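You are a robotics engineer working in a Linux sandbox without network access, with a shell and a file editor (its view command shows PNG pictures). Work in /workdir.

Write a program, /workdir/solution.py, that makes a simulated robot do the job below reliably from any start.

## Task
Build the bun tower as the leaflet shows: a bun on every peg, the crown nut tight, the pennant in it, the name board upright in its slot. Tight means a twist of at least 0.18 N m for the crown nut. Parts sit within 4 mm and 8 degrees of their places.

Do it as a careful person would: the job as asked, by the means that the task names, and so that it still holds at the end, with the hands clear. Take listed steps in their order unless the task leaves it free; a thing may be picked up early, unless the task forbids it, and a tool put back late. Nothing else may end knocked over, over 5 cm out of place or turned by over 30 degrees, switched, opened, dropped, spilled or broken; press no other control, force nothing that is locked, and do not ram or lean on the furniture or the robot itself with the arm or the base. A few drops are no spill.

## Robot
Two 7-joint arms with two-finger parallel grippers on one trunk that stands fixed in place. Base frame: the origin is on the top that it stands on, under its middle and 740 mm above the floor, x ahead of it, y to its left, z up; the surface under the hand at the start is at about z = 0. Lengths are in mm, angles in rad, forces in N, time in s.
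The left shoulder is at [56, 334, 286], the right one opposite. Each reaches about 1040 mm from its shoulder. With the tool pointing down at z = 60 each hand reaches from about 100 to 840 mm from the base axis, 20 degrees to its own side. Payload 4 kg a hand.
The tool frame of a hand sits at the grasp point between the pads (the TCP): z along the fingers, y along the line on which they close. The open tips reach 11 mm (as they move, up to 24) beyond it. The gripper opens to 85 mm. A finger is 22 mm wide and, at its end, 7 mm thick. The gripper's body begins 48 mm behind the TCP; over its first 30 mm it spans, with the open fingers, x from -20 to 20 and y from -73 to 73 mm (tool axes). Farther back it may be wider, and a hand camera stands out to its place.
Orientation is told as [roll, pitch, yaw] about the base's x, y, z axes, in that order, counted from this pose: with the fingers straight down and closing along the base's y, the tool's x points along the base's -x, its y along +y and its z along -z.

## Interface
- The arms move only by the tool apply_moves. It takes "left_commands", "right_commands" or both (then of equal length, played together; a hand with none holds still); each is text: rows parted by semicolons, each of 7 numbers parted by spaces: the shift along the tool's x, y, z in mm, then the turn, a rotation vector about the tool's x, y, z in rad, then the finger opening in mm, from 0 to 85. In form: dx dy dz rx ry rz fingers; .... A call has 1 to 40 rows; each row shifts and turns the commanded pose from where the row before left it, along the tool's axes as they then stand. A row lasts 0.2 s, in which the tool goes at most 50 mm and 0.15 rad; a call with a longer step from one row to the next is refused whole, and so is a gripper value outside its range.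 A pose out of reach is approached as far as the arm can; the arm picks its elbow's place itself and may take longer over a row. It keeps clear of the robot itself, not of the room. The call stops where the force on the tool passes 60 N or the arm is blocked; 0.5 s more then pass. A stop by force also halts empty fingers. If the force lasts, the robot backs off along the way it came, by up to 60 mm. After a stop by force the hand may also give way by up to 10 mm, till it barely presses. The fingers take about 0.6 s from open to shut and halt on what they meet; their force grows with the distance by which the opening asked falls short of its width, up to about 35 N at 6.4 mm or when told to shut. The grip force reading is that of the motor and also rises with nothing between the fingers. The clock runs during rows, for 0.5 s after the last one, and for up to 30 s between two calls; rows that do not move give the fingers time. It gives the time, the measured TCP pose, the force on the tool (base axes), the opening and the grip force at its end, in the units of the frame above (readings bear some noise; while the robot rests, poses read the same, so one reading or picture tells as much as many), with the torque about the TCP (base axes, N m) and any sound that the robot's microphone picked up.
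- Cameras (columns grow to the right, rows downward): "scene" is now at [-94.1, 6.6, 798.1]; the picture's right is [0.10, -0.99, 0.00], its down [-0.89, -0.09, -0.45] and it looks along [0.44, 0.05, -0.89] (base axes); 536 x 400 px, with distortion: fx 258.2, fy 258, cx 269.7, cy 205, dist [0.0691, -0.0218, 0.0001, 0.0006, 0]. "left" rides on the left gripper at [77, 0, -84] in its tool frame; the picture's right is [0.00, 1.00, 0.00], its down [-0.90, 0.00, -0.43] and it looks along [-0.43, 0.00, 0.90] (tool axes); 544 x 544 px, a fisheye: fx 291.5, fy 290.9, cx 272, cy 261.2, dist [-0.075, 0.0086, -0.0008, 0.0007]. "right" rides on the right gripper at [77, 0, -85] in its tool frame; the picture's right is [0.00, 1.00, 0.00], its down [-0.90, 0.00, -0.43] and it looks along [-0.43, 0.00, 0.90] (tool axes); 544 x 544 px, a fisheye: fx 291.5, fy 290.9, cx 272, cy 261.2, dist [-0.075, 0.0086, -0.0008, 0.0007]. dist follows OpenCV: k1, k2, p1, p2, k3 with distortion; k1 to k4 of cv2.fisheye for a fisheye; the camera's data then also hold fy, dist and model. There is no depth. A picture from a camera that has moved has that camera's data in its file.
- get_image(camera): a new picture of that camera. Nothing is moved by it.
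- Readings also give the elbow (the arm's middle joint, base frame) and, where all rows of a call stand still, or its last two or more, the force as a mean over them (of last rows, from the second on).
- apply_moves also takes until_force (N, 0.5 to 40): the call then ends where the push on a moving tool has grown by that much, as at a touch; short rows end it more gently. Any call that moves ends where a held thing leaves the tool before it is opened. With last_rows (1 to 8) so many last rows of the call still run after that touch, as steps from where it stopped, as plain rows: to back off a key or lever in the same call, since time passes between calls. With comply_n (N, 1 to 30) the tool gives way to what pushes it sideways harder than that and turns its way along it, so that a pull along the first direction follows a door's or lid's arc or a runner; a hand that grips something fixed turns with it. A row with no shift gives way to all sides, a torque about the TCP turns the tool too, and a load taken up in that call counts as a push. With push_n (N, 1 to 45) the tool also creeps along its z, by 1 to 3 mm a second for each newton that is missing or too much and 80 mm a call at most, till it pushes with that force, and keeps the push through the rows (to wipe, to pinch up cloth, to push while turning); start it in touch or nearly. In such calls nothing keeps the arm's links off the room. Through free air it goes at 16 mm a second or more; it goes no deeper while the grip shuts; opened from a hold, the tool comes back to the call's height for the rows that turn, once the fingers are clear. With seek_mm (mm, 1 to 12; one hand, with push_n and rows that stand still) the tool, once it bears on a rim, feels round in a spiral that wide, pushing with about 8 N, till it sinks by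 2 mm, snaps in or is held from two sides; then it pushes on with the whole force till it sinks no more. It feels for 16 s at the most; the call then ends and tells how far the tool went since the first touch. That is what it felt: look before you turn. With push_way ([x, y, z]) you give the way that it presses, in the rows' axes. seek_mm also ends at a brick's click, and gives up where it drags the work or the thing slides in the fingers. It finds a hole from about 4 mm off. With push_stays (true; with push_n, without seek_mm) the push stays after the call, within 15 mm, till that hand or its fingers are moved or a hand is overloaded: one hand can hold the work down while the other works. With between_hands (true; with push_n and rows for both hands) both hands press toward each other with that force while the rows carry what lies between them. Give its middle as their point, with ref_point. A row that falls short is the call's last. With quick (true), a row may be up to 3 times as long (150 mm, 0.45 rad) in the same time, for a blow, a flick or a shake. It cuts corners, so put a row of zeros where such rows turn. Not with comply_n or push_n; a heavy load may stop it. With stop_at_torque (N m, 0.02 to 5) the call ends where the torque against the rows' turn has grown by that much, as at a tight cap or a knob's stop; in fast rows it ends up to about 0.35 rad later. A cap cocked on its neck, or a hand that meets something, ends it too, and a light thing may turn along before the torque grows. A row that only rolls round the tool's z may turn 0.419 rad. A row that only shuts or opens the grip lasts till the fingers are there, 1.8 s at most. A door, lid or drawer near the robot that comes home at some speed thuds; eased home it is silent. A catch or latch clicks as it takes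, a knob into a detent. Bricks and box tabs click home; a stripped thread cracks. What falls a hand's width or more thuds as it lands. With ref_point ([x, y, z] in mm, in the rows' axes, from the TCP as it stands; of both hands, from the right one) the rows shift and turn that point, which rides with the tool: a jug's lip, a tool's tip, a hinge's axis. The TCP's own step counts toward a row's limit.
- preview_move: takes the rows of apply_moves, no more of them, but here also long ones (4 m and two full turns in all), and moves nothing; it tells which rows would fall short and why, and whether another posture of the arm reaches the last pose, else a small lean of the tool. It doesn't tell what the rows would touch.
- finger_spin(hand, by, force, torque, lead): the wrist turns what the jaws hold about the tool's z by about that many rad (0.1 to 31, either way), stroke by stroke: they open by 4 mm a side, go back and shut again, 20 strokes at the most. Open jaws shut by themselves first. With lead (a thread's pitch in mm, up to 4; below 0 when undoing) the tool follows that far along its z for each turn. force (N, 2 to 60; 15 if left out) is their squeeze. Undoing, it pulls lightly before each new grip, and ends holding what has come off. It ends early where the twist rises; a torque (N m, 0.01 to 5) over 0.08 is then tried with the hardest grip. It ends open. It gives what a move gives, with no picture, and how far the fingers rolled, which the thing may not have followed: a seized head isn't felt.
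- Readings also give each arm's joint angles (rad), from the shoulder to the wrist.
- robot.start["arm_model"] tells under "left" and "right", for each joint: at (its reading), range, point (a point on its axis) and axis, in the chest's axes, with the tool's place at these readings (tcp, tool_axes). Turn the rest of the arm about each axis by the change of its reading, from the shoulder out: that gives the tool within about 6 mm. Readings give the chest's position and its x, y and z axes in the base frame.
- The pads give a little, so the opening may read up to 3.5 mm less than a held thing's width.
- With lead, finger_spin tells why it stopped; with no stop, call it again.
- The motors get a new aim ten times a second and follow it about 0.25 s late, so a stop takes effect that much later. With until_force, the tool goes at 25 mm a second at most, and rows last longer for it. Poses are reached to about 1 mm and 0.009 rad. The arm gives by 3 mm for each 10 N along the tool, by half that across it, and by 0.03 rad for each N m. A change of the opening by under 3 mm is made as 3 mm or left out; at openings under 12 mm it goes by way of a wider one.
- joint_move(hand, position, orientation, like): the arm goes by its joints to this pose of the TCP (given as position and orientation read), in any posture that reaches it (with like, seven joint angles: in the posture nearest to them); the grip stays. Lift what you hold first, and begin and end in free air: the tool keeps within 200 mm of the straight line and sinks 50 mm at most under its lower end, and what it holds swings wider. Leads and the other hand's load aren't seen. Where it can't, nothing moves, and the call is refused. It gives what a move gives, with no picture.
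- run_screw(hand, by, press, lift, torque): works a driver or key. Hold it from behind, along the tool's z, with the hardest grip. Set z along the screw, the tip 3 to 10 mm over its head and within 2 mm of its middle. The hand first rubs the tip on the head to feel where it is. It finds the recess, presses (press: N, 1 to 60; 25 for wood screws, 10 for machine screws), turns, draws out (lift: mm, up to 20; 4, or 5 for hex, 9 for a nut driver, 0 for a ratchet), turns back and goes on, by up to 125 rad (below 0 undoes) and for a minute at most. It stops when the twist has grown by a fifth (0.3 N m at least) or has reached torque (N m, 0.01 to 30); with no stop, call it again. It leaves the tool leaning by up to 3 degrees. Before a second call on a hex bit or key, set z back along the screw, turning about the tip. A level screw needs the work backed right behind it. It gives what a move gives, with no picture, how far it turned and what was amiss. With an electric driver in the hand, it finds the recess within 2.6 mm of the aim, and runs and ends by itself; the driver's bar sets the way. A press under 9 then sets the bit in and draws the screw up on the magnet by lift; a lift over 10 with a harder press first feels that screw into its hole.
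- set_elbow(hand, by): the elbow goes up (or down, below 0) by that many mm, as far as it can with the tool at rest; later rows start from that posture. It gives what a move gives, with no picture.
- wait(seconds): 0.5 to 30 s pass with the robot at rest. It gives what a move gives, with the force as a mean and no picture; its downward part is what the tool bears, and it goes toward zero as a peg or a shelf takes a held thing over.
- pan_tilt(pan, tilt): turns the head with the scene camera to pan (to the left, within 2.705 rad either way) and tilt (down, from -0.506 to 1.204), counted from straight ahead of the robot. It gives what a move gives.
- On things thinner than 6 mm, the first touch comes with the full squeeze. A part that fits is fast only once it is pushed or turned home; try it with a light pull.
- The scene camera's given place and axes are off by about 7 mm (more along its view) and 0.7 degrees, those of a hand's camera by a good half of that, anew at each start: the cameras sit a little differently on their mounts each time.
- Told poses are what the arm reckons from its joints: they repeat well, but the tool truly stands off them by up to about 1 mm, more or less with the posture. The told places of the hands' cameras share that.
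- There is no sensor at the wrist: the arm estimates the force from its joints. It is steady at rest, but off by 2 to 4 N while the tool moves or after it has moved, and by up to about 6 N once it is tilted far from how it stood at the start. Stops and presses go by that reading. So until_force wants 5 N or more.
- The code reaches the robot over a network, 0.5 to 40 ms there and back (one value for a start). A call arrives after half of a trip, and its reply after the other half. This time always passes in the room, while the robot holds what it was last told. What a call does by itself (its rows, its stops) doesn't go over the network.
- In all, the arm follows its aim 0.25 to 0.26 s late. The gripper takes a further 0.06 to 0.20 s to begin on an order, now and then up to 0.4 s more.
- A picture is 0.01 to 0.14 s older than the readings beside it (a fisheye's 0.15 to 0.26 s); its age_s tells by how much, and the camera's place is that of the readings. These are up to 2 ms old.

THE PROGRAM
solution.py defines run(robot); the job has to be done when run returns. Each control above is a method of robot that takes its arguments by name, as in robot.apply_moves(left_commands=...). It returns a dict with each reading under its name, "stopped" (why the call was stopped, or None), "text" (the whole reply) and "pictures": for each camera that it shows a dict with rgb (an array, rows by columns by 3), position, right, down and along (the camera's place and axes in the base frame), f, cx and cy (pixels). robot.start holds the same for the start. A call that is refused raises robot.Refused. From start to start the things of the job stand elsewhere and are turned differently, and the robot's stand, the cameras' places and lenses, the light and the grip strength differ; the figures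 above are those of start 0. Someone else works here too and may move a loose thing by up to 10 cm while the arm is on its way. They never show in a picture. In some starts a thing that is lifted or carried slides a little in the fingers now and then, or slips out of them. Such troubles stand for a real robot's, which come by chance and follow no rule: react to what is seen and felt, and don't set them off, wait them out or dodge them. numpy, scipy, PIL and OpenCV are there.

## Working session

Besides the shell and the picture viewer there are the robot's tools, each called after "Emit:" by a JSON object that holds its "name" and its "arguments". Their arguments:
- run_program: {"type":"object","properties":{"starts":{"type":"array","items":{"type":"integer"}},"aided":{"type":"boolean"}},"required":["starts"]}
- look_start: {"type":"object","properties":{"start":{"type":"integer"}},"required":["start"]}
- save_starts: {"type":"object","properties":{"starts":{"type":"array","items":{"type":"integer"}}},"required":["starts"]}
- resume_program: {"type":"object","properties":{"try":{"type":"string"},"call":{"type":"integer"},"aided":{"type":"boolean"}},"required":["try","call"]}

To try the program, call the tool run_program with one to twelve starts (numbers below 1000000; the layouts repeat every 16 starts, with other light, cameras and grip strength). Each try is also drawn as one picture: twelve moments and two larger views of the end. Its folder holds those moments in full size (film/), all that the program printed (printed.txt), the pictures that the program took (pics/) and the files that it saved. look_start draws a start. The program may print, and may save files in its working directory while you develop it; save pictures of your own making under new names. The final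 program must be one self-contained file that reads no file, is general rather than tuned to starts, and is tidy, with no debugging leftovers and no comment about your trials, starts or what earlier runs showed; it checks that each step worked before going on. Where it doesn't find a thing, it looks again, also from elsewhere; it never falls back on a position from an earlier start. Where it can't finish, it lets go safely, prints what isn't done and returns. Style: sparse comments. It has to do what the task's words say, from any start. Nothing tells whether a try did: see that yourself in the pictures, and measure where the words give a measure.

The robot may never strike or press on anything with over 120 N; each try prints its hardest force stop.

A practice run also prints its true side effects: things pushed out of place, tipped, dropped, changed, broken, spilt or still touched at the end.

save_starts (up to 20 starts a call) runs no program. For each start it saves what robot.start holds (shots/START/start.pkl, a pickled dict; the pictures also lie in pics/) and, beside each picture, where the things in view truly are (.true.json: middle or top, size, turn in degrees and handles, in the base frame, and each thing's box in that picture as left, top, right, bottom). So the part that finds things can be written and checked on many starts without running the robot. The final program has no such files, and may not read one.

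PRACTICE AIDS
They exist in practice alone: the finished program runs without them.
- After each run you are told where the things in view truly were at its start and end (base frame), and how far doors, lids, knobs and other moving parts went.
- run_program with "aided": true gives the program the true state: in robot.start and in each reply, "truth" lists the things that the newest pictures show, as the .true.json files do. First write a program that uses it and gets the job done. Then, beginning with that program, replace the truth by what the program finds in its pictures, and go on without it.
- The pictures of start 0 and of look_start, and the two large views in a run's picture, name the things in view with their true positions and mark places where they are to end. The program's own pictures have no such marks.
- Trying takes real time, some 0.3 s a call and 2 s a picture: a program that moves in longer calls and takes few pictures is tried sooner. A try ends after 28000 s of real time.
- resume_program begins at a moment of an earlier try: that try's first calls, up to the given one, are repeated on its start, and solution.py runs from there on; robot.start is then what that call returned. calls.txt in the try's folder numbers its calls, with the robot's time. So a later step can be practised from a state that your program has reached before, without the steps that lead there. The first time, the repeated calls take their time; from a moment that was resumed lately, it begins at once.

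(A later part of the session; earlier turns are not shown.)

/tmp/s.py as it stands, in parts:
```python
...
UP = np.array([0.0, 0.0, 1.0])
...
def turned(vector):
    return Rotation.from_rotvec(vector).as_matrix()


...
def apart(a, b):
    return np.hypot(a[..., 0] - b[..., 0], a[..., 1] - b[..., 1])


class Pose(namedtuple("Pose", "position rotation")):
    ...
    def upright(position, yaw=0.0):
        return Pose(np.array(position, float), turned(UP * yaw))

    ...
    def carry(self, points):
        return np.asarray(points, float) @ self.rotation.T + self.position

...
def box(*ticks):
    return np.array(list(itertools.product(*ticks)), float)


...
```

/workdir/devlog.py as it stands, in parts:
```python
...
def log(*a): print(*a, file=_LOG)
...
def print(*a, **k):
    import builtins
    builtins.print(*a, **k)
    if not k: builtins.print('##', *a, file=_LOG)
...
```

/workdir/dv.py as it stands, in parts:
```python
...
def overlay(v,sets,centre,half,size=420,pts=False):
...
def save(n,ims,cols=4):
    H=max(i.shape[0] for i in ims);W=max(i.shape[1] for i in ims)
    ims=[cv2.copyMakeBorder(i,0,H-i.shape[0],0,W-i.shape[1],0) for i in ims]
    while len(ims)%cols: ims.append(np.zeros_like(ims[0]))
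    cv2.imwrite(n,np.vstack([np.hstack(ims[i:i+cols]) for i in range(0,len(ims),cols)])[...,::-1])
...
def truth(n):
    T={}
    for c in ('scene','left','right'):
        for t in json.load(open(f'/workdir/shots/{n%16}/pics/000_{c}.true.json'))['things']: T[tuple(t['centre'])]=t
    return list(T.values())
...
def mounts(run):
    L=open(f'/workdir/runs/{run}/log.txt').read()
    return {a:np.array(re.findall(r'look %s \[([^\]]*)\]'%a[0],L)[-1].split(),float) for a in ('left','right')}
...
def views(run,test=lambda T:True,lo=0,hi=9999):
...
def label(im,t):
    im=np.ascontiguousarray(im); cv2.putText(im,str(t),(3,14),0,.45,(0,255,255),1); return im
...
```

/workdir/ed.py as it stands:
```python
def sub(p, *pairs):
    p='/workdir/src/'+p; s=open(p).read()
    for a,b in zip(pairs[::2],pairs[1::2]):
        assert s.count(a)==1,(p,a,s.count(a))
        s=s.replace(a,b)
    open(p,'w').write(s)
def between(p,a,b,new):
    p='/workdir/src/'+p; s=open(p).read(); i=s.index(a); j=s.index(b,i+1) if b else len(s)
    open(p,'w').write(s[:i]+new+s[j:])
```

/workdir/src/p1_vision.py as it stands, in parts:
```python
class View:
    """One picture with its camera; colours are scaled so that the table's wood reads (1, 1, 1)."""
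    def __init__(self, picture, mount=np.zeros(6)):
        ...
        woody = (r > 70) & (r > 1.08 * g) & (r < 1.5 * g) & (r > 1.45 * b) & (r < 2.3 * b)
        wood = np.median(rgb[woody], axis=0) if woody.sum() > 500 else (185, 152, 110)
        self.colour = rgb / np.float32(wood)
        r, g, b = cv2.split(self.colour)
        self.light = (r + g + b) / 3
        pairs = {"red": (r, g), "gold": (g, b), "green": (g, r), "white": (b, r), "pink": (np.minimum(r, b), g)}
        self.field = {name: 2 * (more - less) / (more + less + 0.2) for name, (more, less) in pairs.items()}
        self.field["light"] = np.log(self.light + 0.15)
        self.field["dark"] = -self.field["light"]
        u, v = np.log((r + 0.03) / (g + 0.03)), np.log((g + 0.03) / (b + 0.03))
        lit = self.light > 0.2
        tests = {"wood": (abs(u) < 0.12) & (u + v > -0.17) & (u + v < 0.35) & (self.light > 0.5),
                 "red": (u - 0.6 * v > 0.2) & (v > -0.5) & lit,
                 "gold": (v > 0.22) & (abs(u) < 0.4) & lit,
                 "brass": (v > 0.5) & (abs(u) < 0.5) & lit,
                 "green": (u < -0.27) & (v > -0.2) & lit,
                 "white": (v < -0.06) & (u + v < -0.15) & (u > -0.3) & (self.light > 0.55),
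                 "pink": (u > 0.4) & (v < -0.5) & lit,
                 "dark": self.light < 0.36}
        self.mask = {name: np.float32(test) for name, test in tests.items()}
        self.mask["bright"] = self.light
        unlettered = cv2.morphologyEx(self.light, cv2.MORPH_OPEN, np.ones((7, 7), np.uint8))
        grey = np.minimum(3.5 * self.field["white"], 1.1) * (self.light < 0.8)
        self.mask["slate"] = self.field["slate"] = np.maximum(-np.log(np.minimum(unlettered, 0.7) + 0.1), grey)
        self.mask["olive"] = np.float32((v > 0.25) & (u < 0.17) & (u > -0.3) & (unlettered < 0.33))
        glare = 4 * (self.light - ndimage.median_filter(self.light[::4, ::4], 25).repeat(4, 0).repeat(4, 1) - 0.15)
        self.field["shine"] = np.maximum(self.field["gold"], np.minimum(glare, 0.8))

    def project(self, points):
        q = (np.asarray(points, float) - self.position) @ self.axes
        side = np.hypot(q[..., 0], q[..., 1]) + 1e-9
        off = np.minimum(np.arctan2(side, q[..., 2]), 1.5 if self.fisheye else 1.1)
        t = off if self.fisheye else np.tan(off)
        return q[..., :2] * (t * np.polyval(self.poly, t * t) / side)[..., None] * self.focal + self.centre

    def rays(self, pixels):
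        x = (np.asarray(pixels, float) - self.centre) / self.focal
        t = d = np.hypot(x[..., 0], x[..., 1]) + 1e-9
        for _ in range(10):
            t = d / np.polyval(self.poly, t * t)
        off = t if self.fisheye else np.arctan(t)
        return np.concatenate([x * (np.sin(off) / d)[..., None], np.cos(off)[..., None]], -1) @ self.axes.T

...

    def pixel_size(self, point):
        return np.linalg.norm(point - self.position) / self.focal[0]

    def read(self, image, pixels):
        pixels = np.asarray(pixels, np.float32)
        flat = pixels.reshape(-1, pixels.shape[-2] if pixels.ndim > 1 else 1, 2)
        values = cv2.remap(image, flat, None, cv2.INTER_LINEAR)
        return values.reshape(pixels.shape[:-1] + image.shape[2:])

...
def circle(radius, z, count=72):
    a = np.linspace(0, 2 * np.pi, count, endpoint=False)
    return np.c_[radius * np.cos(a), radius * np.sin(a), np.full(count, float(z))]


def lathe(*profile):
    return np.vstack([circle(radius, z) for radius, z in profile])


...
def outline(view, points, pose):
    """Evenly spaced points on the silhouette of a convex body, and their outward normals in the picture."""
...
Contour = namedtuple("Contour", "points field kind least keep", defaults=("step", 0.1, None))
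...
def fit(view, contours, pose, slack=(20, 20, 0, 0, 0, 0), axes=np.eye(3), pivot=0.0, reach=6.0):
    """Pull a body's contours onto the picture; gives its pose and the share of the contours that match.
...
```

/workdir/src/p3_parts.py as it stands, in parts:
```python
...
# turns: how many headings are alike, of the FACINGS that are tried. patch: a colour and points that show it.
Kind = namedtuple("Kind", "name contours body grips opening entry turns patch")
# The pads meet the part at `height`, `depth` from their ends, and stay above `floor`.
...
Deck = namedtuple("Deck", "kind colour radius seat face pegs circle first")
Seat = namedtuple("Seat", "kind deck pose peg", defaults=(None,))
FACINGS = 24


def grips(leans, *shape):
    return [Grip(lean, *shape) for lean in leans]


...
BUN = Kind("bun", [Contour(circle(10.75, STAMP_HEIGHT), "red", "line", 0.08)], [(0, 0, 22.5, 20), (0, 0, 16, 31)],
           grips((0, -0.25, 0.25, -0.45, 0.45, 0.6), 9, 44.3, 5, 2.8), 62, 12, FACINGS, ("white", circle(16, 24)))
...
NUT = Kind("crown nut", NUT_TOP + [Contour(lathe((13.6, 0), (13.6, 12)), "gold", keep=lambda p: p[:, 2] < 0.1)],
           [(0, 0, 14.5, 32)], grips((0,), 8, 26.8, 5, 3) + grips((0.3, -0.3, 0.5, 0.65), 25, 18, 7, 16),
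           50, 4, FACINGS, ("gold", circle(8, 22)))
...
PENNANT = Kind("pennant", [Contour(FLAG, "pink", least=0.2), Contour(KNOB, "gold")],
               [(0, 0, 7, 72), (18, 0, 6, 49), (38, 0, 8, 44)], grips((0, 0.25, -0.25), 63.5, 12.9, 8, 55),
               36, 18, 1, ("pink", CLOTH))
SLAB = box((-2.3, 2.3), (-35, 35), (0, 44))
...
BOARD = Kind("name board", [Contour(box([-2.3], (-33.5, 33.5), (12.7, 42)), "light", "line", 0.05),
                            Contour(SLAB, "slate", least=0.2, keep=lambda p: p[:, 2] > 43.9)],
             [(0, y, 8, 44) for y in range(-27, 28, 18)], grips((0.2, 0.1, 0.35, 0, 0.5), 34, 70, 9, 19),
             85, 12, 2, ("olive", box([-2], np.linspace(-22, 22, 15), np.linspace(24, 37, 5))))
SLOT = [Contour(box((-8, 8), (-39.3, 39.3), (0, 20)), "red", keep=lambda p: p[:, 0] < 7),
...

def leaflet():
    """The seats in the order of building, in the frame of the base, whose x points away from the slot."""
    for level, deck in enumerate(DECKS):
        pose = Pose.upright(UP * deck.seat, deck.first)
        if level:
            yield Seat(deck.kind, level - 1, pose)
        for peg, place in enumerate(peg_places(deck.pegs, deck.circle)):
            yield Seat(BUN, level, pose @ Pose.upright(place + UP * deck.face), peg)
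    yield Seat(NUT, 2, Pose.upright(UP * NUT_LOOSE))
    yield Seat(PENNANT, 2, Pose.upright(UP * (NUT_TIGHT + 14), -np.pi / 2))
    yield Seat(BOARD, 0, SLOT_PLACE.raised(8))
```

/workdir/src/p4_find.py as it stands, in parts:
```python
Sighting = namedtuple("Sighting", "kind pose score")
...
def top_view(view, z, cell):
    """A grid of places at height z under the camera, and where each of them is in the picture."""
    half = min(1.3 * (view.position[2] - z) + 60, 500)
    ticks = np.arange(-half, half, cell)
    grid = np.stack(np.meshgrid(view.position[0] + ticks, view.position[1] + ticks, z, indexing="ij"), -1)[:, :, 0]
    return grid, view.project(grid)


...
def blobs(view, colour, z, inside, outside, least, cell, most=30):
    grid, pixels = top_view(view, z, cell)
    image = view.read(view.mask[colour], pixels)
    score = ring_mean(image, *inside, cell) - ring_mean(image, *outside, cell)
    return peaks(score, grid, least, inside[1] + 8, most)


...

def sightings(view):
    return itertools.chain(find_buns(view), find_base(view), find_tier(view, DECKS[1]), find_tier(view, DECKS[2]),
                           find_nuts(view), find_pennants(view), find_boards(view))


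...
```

View /workdir/v/a.png

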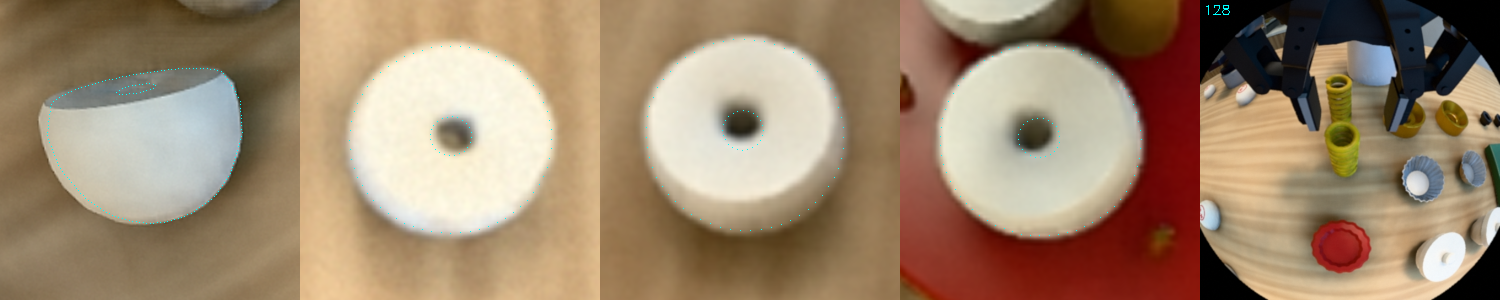

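```bash
cd /workdir && python3 - <<'E'
from ed import *
between('p1_vision.py','    def rays(self, pixels):','    def pixel_size','')
sub('p1_vision.py','''        self.field["dark"] = -self.field["light"]
''','''        self.field["dark"] = -self.field["light"]
        self.field["blue"] = np.log(b + 0.5)
''','''        self.mask["bright"] = self.light
''','''        self.mask["bright"], self.mask["blue"] = self.light, self.field["blue"]
''')
sub('p3_parts.py','''Kind = namedtuple("Kind", "name contours body grips opening entry turns patch")''',
'''# sides: from how many facings it can be gripped. part, lie: for a fallen part, its usual kind and how that lies.
FACINGS = 24
Kind = namedtuple("Kind", "name contours body grips opening entry turns patch sides part lie",
                  defaults=(FACINGS, None, Pose.upright((0, 0, 0))))''',
'''defaults=(None,))
FACINGS = 24
''','''defaults=(None,))
''','np.linspace(24, 37, 5))))','np.linspace(24, 37, 5))), 2)',
'''

def leaflet():''','''

def fallen(part, contours, patch, tilt, middle, width, leans, sides=2, spin=0.0):
    """A part on its side or head, its top toward x, as a kind whose origin lies under the place to grip it."""
    rotation = turned((0, tilt, 0)) @ turned(UP * spin)
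    hull = np.vstack([contour.points for contour in contours])
    lie = Pose(-middle * rotation[:, 2] * (1, 1, 0) - UP * min(hull @ rotation[2]), rotation)
    centre, radius = cv2.minEnclosingCircle(np.float32(lie.carry(hull)[:, :2]))
    return Kind(part.name, [contour._replace(points=lie.carry(contour.points)) for contour in contours],
                [(*centre, radius, lie.carry(hull)[:, 2].max())], grips(leans, lie.carry(middle * UP)[2], width, 7, 0.6),
                part.opening, 0, 1, (patch[0], lie.carry(patch[1])), sides, part, lie)


DOME = Contour(lathe((20.3, 0), (22.8, 6), (22.1, 13), (18.7, 21), (15, 25.5), (10.7, 28.8), (4, 31)), "blue", least=0.06)
NUT_SIDES = [Contour(lathe((13.8, 0), (13.8, 12)), "shine"), Contour(lathe((9, 12), (9, 32)), "shine")]
POLE = Contour(lathe((2.5, 0), (2.5, 26)), "gold", least=0.06)
BOARD_FACE = [BOARD.contours[0], Contour(SLAB, "slate", least=0.2)]
FALLEN = [
    fallen(BUN, [DOME, Contour(circle(4.2, 1.5), "dark")], ("white", circle(13, 0)), np.pi, 7, 44.3,
           (-1.38, -1.25, 0, -0.4, 0.4, -0.8), FACINGS),
    fallen(BUN, [DOME], ("white", circle(11, 14)), 2.04, 8, 44.3, (-1.2, -0.8, -0.4, 0, 0.3)),
    fallen(NUT, NUT_SIDES, ("gold", lathe((6, 6), (3, 24))), np.pi / 2, 24, 18, (-1.1, -0.75, 0.4, 0, -0.4)),
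    fallen(NUT, [NUT_SIDES[0], Contour(circle(5, 0), "dark")], ("gold", circle(9, 4)), np.pi, 6, 26.8, (-1.38, 0, -0.4), FACINGS),
    fallen(BOARD, BOARD_FACE, BOARD.patch, np.pi / 2, 33, 70, (-1.1, -0.9, -0.75, 0, -0.4)),
    *(fallen(PENNANT, [*PENNANT.contours, POLE], PENNANT.patch, 1.505, 63.5, 12.9, (-1.1, -0.9, -0.7, 0, -0.4), spin=spin)
      for spin in (-np.pi / 2, np.pi / 2)),
    *(fallen(tier, [*tier.contours, Contour(circle(4.8, 52), "dark")], tier.patch, tilt, 39, 22, (0, 0.3, -0.3), FACINGS)
      for tier in (WIDE, SMALL) for tilt in (0.13, 0.3))]


def leaflet():''')
sub('p4_find.py','''    half = min(1.3 * (view.position[2] - z) + 60, 500)''','''    half = np.clip(1.3 * (view.position[2] - z) + 60, 200, 500)''',
'''def sightings(view):''','''def edge_strength(view, contours, pose):
    """How much a body's outline stands out of the picture, roughly where it is supposed to be."""
    strengths = []
    for contour in (contour for contour in contours if contour.kind == "step"):
        points, normals = outline(view, contour.points, pose)
        pixels, step = view.project(pose.carry(points)), normals * 2.5 / view.pixel_size(pose.position)
        inside, outside = (view.read(view.field[contour.field], pixels + side * step) for side in (-1, 1))
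        strengths.append(np.clip((inside - outside) / (3 * contour.least), -1, 1).mean())
    return np.mean(strengths)


def fit_fallen(view, kind, pose):
    """A fallen part near a pose; it is taken to rest on something only where lying flat fits worse."""
    flat, flat_share = fit(view, kind.contours, pose, (6, 6, 0, 0, 0, 0.2), reach=5)
    tipped, share = fit(view, kind.contours, flat, (3, 3, 0, 0.1, 0.1, 0.1), pivot=kind.grips[0].height, reach=4)
    pose = tipped if share > flat_share + 0.1 else flat
    shares = [fit(view, [contour], pose, (0.2, 0.2, 0, 0, 0, 0), reach=1)[1] for contour in kind.contours]
    return Sighting(kind, pose, np.mean(shares + [0.6] * (len(shares) < 2)))


def find_fallen(view, part, z, plausible):
    kinds = [kind for kind in FALLEN if kind.part is part]
    (colour, patch), radius = kinds[0].patch, kinds[0].body[0][2]
    inside, outside = (0, min(radius, 45) / 2.5), (radius + 12, radius + 20)
    for place in blobs(view, colour.replace("white", "blue"), z + patch[:, 2].mean(), inside, outside, 0.15, 2):
        if plausible(place + UP * z) and view.pixel_size(place) < 1.4:
            starts = [(kind, Pose.upright(place + UP * z, yaw) @ Pose.upright(kind.patch[1].mean(axis=0) * (-1, -1, 0)))
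                      for kind in kinds for yaw in np.linspace(-np.pi, np.pi, 24, endpoint=False)]
            starts.sort(key=lambda start: -edge_strength(view, start[0].contours, start[1]))
            best = [start for kind in kinds for start in [start for start in starts if start[0] is kind][:3]]
            yield max((fit_fallen(view, *start) for start in best), key=lambda sighting: sighting.score)


def sightings(view):''')
E
cat >> dv.py <<'E'
def _rays(self, pixels):
    x = (np.asarray(pixels, float) - self.centre) / self.focal
    t = d = np.hypot(x[..., 0], x[..., 1]) + 1e-9
    for _ in range(10): t = d / np.polyval(self.poly, t * t)
    off = t if self.fisheye else np.arctan(t)
    return np.concatenate([x * (np.sin(off) / d)[..., None], np.cos(off)[..., None]], -1) @ self.axes.T
def _hit(self, pixels, z):
    rays = self.rays(pixels)
    return self.position + rays * ((z - self.position[2]) / np.minimum(rays[..., 2], -1e-3))[..., None]
View.rays=_rays; View.hit=_hit
def truth_at(run):
    T=[json.loads(l) for l in open(f'/workdir/keep/{run}/truth.jsonl')]
    return lambda v: next((e['truth'] for e in T if np.allclose(e['pos'],v.told[0],atol=.06)),[])
E
sed -i 's#/workdir/runs/{run}#/workdir/{"keep" if os.path.exists("/workdir/keep/"+run) else "runs"}/{run}#' dv.py
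cat > t34.py <<'E'
from dv import *
import sys,time
part={'bun':BUN,'pen':PENNANT,'small':SMALL}[sys.argv[1]]; ims=[];rows=[]
for run in sorted(glob.glob('keep/023*')):
    run=run[5:]; tr=truth_at(run); cnt={}
    for v in views(run,lambda T:T.position[2]>150,lo=45):
        for t in tr(v):
            if sys.argv[1] in t['name'] and 'base' not in t['name'] and t['tilt']>5:
                c=np.array(t['centre']); u=v.project(c)
                if np.linalg.norm(u-(272,200))>170 or v.pixel_size(c)>1.4 or u[1]>330: continue
                cnt[tuple(c)]=cnt.get(tuple(c),0)+1
                if cnt[tuple(c)]>int(sys.argv[2]): continue
                t0=time.time(); f=list(find_fallen(v,part,24 if part is BUN and c[2]>30 else 0,lambda p:apart(p,c)<(60 if part is SMALL else 25)))
                s=max(f,key=lambda s:s.score,default=None)
                if s:
                    q=s.pose@s.kind.lie; mid=q.carry({'bun':[0,0,15.5],'pen':[19.7,0,36],'small':[0,0,26]}[sys.argv[1]])
                    txt=f"{t['tilt']}>{np.degrees(q.tilt):.0f} e{apart(mid,c):.0f} {s.score:.2f} {v.share(s.kind.patch[0],s.pose.carry(s.kind.patch[1])):.1f}"
                else: txt='none'
                ims.append(label(overlay(v,[(k.points,s.pose) for k in s.kind.contours] if s else [],c,{'bun':36,'pen':55,'small':85}[sys.argv[1]],165 if part is BUN else 220),txt))
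print(len(ims),time.time()-t0); save('v/a.png',ims[:45],9 if part is BUN else 7)
E
python3 t34.py bun 2
```

```text
44 0.6279749870300293
```

View /workdir/v/a.png

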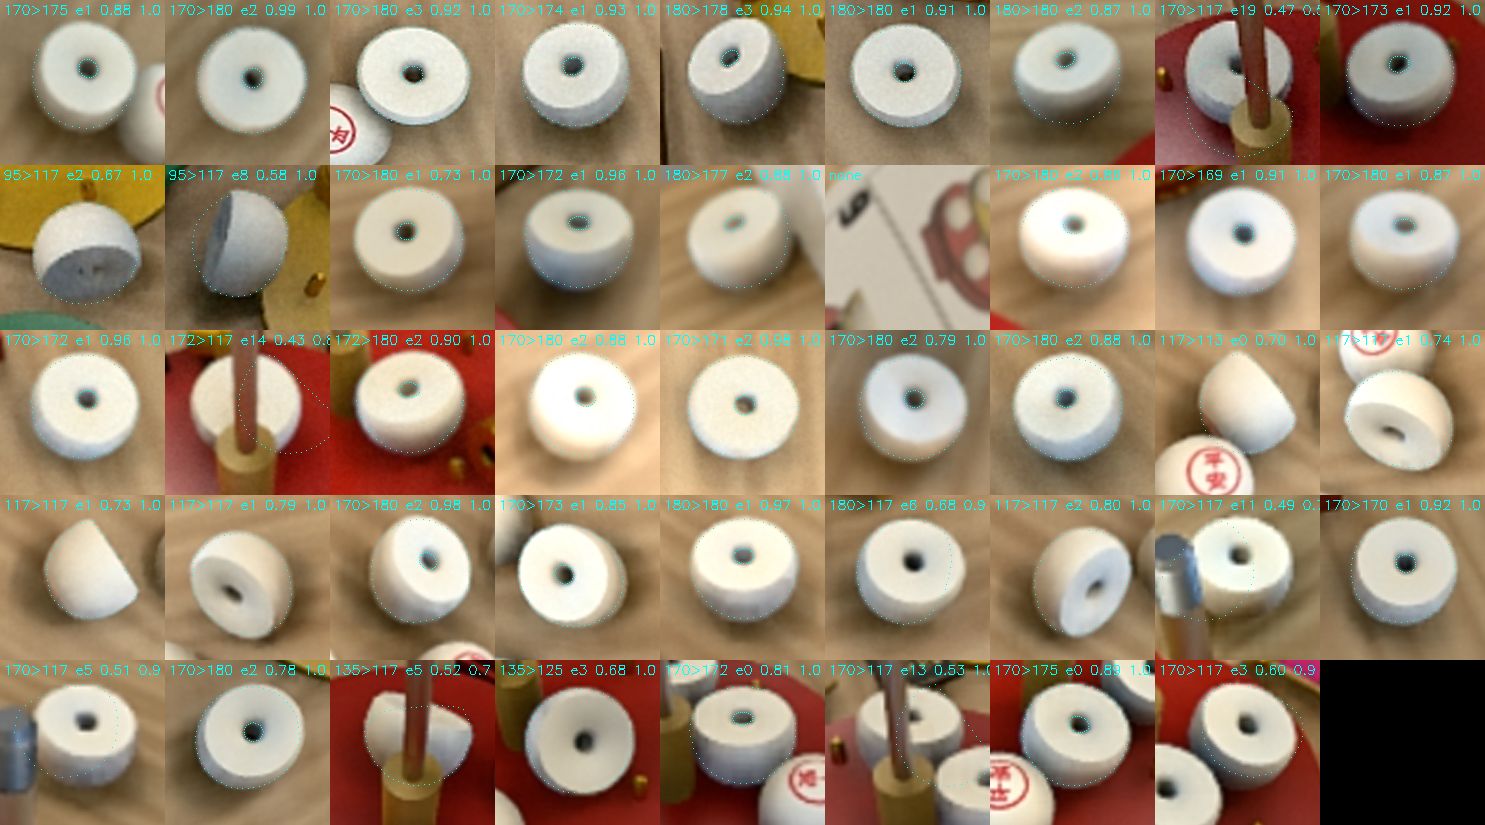

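```bash
cd /workdir && python3 t34.py pen 3 && cp v/a.png v/b.png && python3 t34.py small 2 && cp v/a.png v/c.png && cat > t35.py <<'E'
from dv import *
ims=[]
for run,k,part,z in (('023_start19',88,BOARD,0),('023_start30',84,BOARD,0),('023_start24',110,NUT,24),('023_start29',122,NUT,0),('023_start30',103,NUT,0)):
    for v in list(views(run,lo=k,hi=k+8))[:3]:
        c=v.T.position+220*v.T.rotation[:,2]
        f=sorted(find_fallen(v,part,z,lambda p:apart(p,c)<200),key=lambda s:-s.score)
        print(run,v.k,[(s.pose.position.round().tolist(),round(np.degrees(s.pose.yaw)),round(float(s.score),2)) for s in f[:3]])
        for s in f[:1]: ims.append(label(overlay(v,[(k.points,s.pose) for k in s.kind.contours],s.pose.position,45,220),f'{v.k} {s.score:.2f} {v.share(s.kind.patch[0],s.pose.carry(s.kind.patch[1])):.1f}'))
save('v/a.png',ims[:14],7)
a=[cv2.imread(f'v/{x}.png') for x in 'bca']; cv2.imwrite('v/a.png',np.vstack([a[0][:440],a[1][:220],a[2]]))
E
python3 t35.py
```

```text
24 0.022439002990722656
6 0.4356813430786133
023_start19 88 [([269.0, -177.0, 0.0], 173, 0.64), ([267.0, -300.0, 0.0], 170, 0.07)]
023_start19 91 [([270.0, -178.0, 0.0], 173, 0.7), ([282.0, -318.0, 0.0], 47, 0.13)]
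023_start19 93 []
023_start30 84 [([317.0, -266.0, 0.0], -34, 0.08)]
023_start30 87 [([389.0, -244.0, 0.0], -51, 0.17), ([319.0, -278.0, 0.0], 30, 0.11)]
023_start30 90 [([371.0, -224.0, 0.0], -173, 0.85)]
023_start24 110 [([319.0, -97.0, 24.0], -64, 0.6), ([333.0, -121.0, 24.0], 81, 0.31), ([212.0, -220.0, 24.0], -119, 0.25)]
023_start24 114 [([315.0, -99.0, 24.0], -88, 0.53), ([266.0, 4.0, 24.0], 45, 0.32), ([261.0, -83.0, 24.0], -135, 0.31)]
023_start24 117 [([310.0, -87.0, 24.0], 60, 0.41), ([379.0, -140.0, 24.0], 135, 0.36), ([412.0, -206.0, 24.0], -108, 0.36)]
023_start29 122 [([308.0, -181.0, 0.0], -157, 0.5), ([383.0, -86.0, 0.0], -90, 0.43), ([458.0, -10.0, 0.0], 165, 0.27)]
023_start29 125 [([389.0, -73.0, 0.0], 164, 0.49), ([315.0, -160.0, 0.0], 106, 0.43), ([317.0, -18.0, 0.0], 45, 0.36)]
023_start29 127 [([406.0, 45.0, 0.0], 45, 0.36), ([397.0, -42.0, 0.0], 120, 0.35), ([315.0, -185.0, 0.0], 135, 0.33)]
023_start30 103 [([270.0, -373.0, 0.0], 119, 0.64), ([377.0, -217.0, 0.0], 150, 0.46), ([453.0, -319.0, 0.0], 169, 0.4)]
023_start30 105 [([268.0, -372.0, 0.0], 128, 0.71), ([460.0, -230.0, 0.0], 165, 0.39), ([479.0, -434.0, 0.0], -35, 0.36)]
023_start30 108 [([449.0, -312.0, 0.0], 180, 0.44), ([488.0, -407.0, 0.0], 26, 0.39), ([424.0, -320.0, 0.0], 178, 0.36)]
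```

View /workdir/v/a.png

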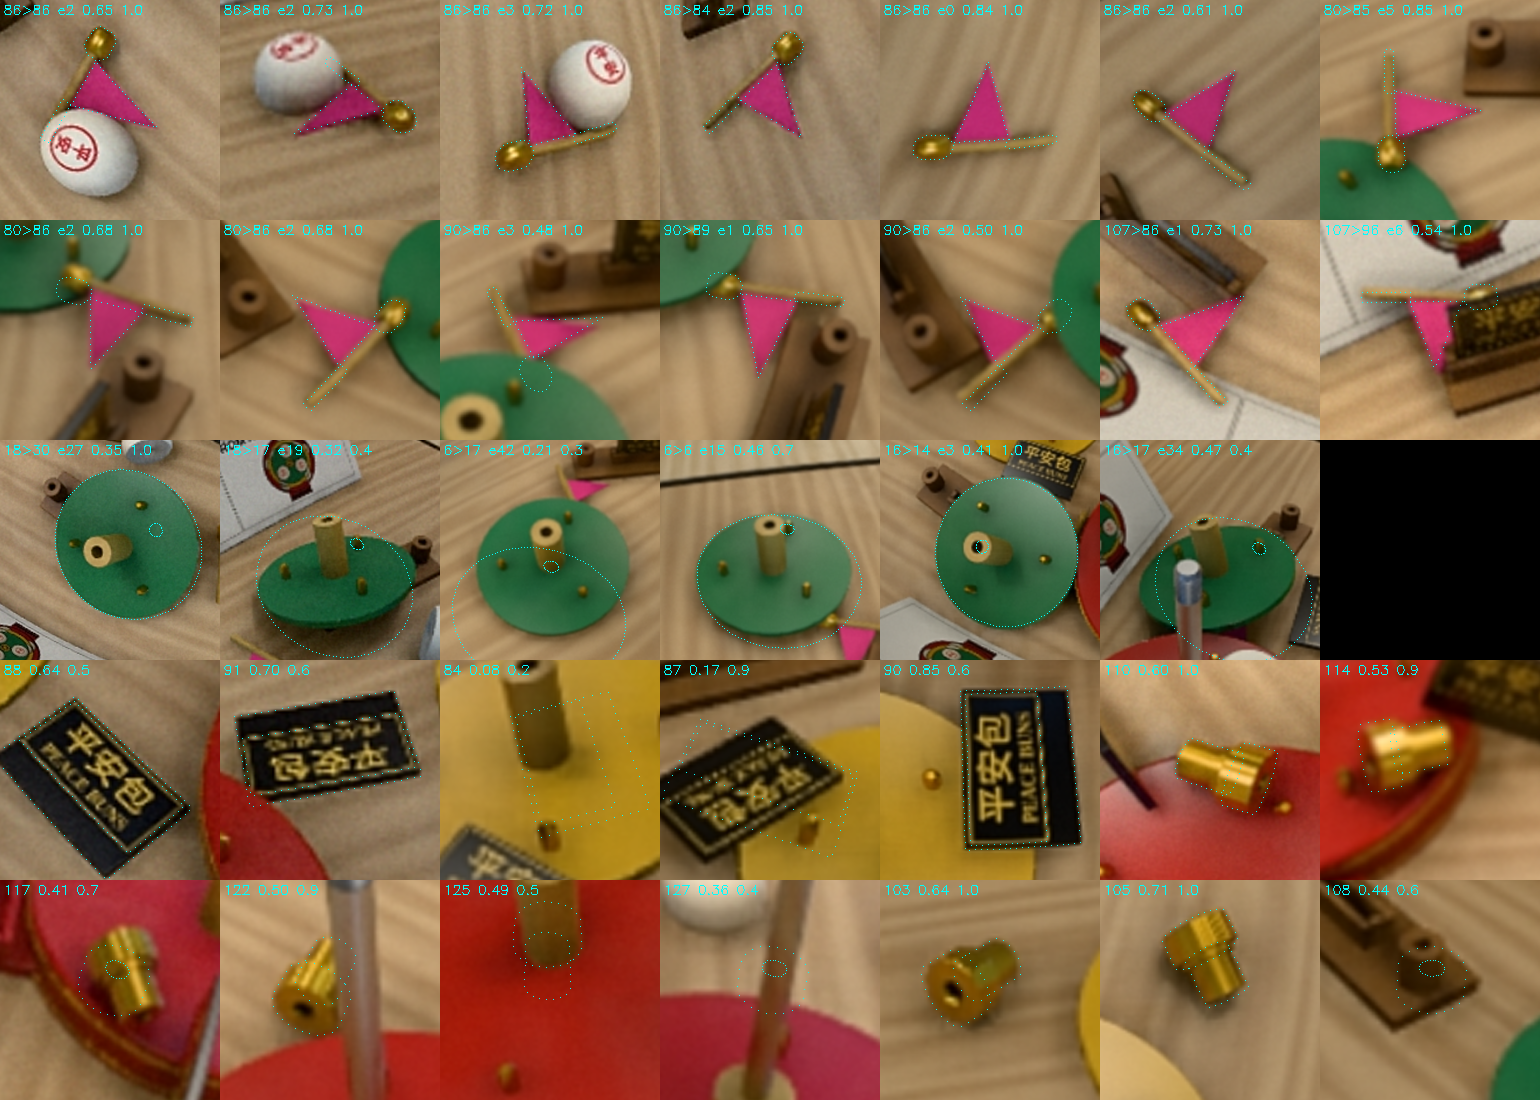

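```bash
cd /workdir && python3 - <<'E'
from ed import *
sub('p3_parts.py','''NUT_SIDES = [Contour(lathe((13.8, 0), (13.8, 12)), "shine"), Contour(lathe((9, 12), (9, 32)), "shine")]
''','''COLLAR = Contour(lathe((13.8, 0), (13.8, 13)), "shine")
NUT_SIDES = [COLLAR._replace(keep=lambda p: p[:, 0] < -11.1),
             Contour(lathe((9, 18), (9, 32)), "shine", keep=lambda p: p[:, 0] > -5.9)]
''','''[NUT_SIDES[0], Contour(circle(5, 0), "dark")], ("gold", circle(9, 4))''','''[COLLAR, Contour(circle(5, 0), "dark")], ("brass", circle(9, 4))''',
'''("gold", lathe((6, 6), (3, 24)))''','''("brass", lathe((6, 6), (3, 24)))''',
'''    fallen(BOARD, BOARD_FACE, BOARD.patch, np.pi / 2, 33, 70, (-1.1, -0.9, -0.75, 0, -0.4)),''',
'''    fallen(BOARD, BOARD_FACE, ("slate", box([-2], range(-28, 29, 8), (8, 22, 36))), np.pi / 2, 33, 70,
           (-1.1, -0.9, -0.75, 0, -0.4)),''')
sub('p4_find.py','''pose, (6, 6, 0, 0, 0, 0.2), reach=5)''','''pose, (6, 6, 0, 0, 0, 0.2), reach=2 + kind.body[0][2] / 7)''',
'[0.6] * (len','[0.5] * (len',
'''(0, min(radius, 45) / 2.5), (radius''','''(0, np.linalg.norm(patch.std(axis=0))), (radius''')
E
python3 t34.py small 3 && cp v/a.png v/c.png; sed -i "s/^        print(run.*//; s/a\[0\]\[:440\],//" t35.py; python3 t35.py
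```

```text
9 0.18356084823608398
```

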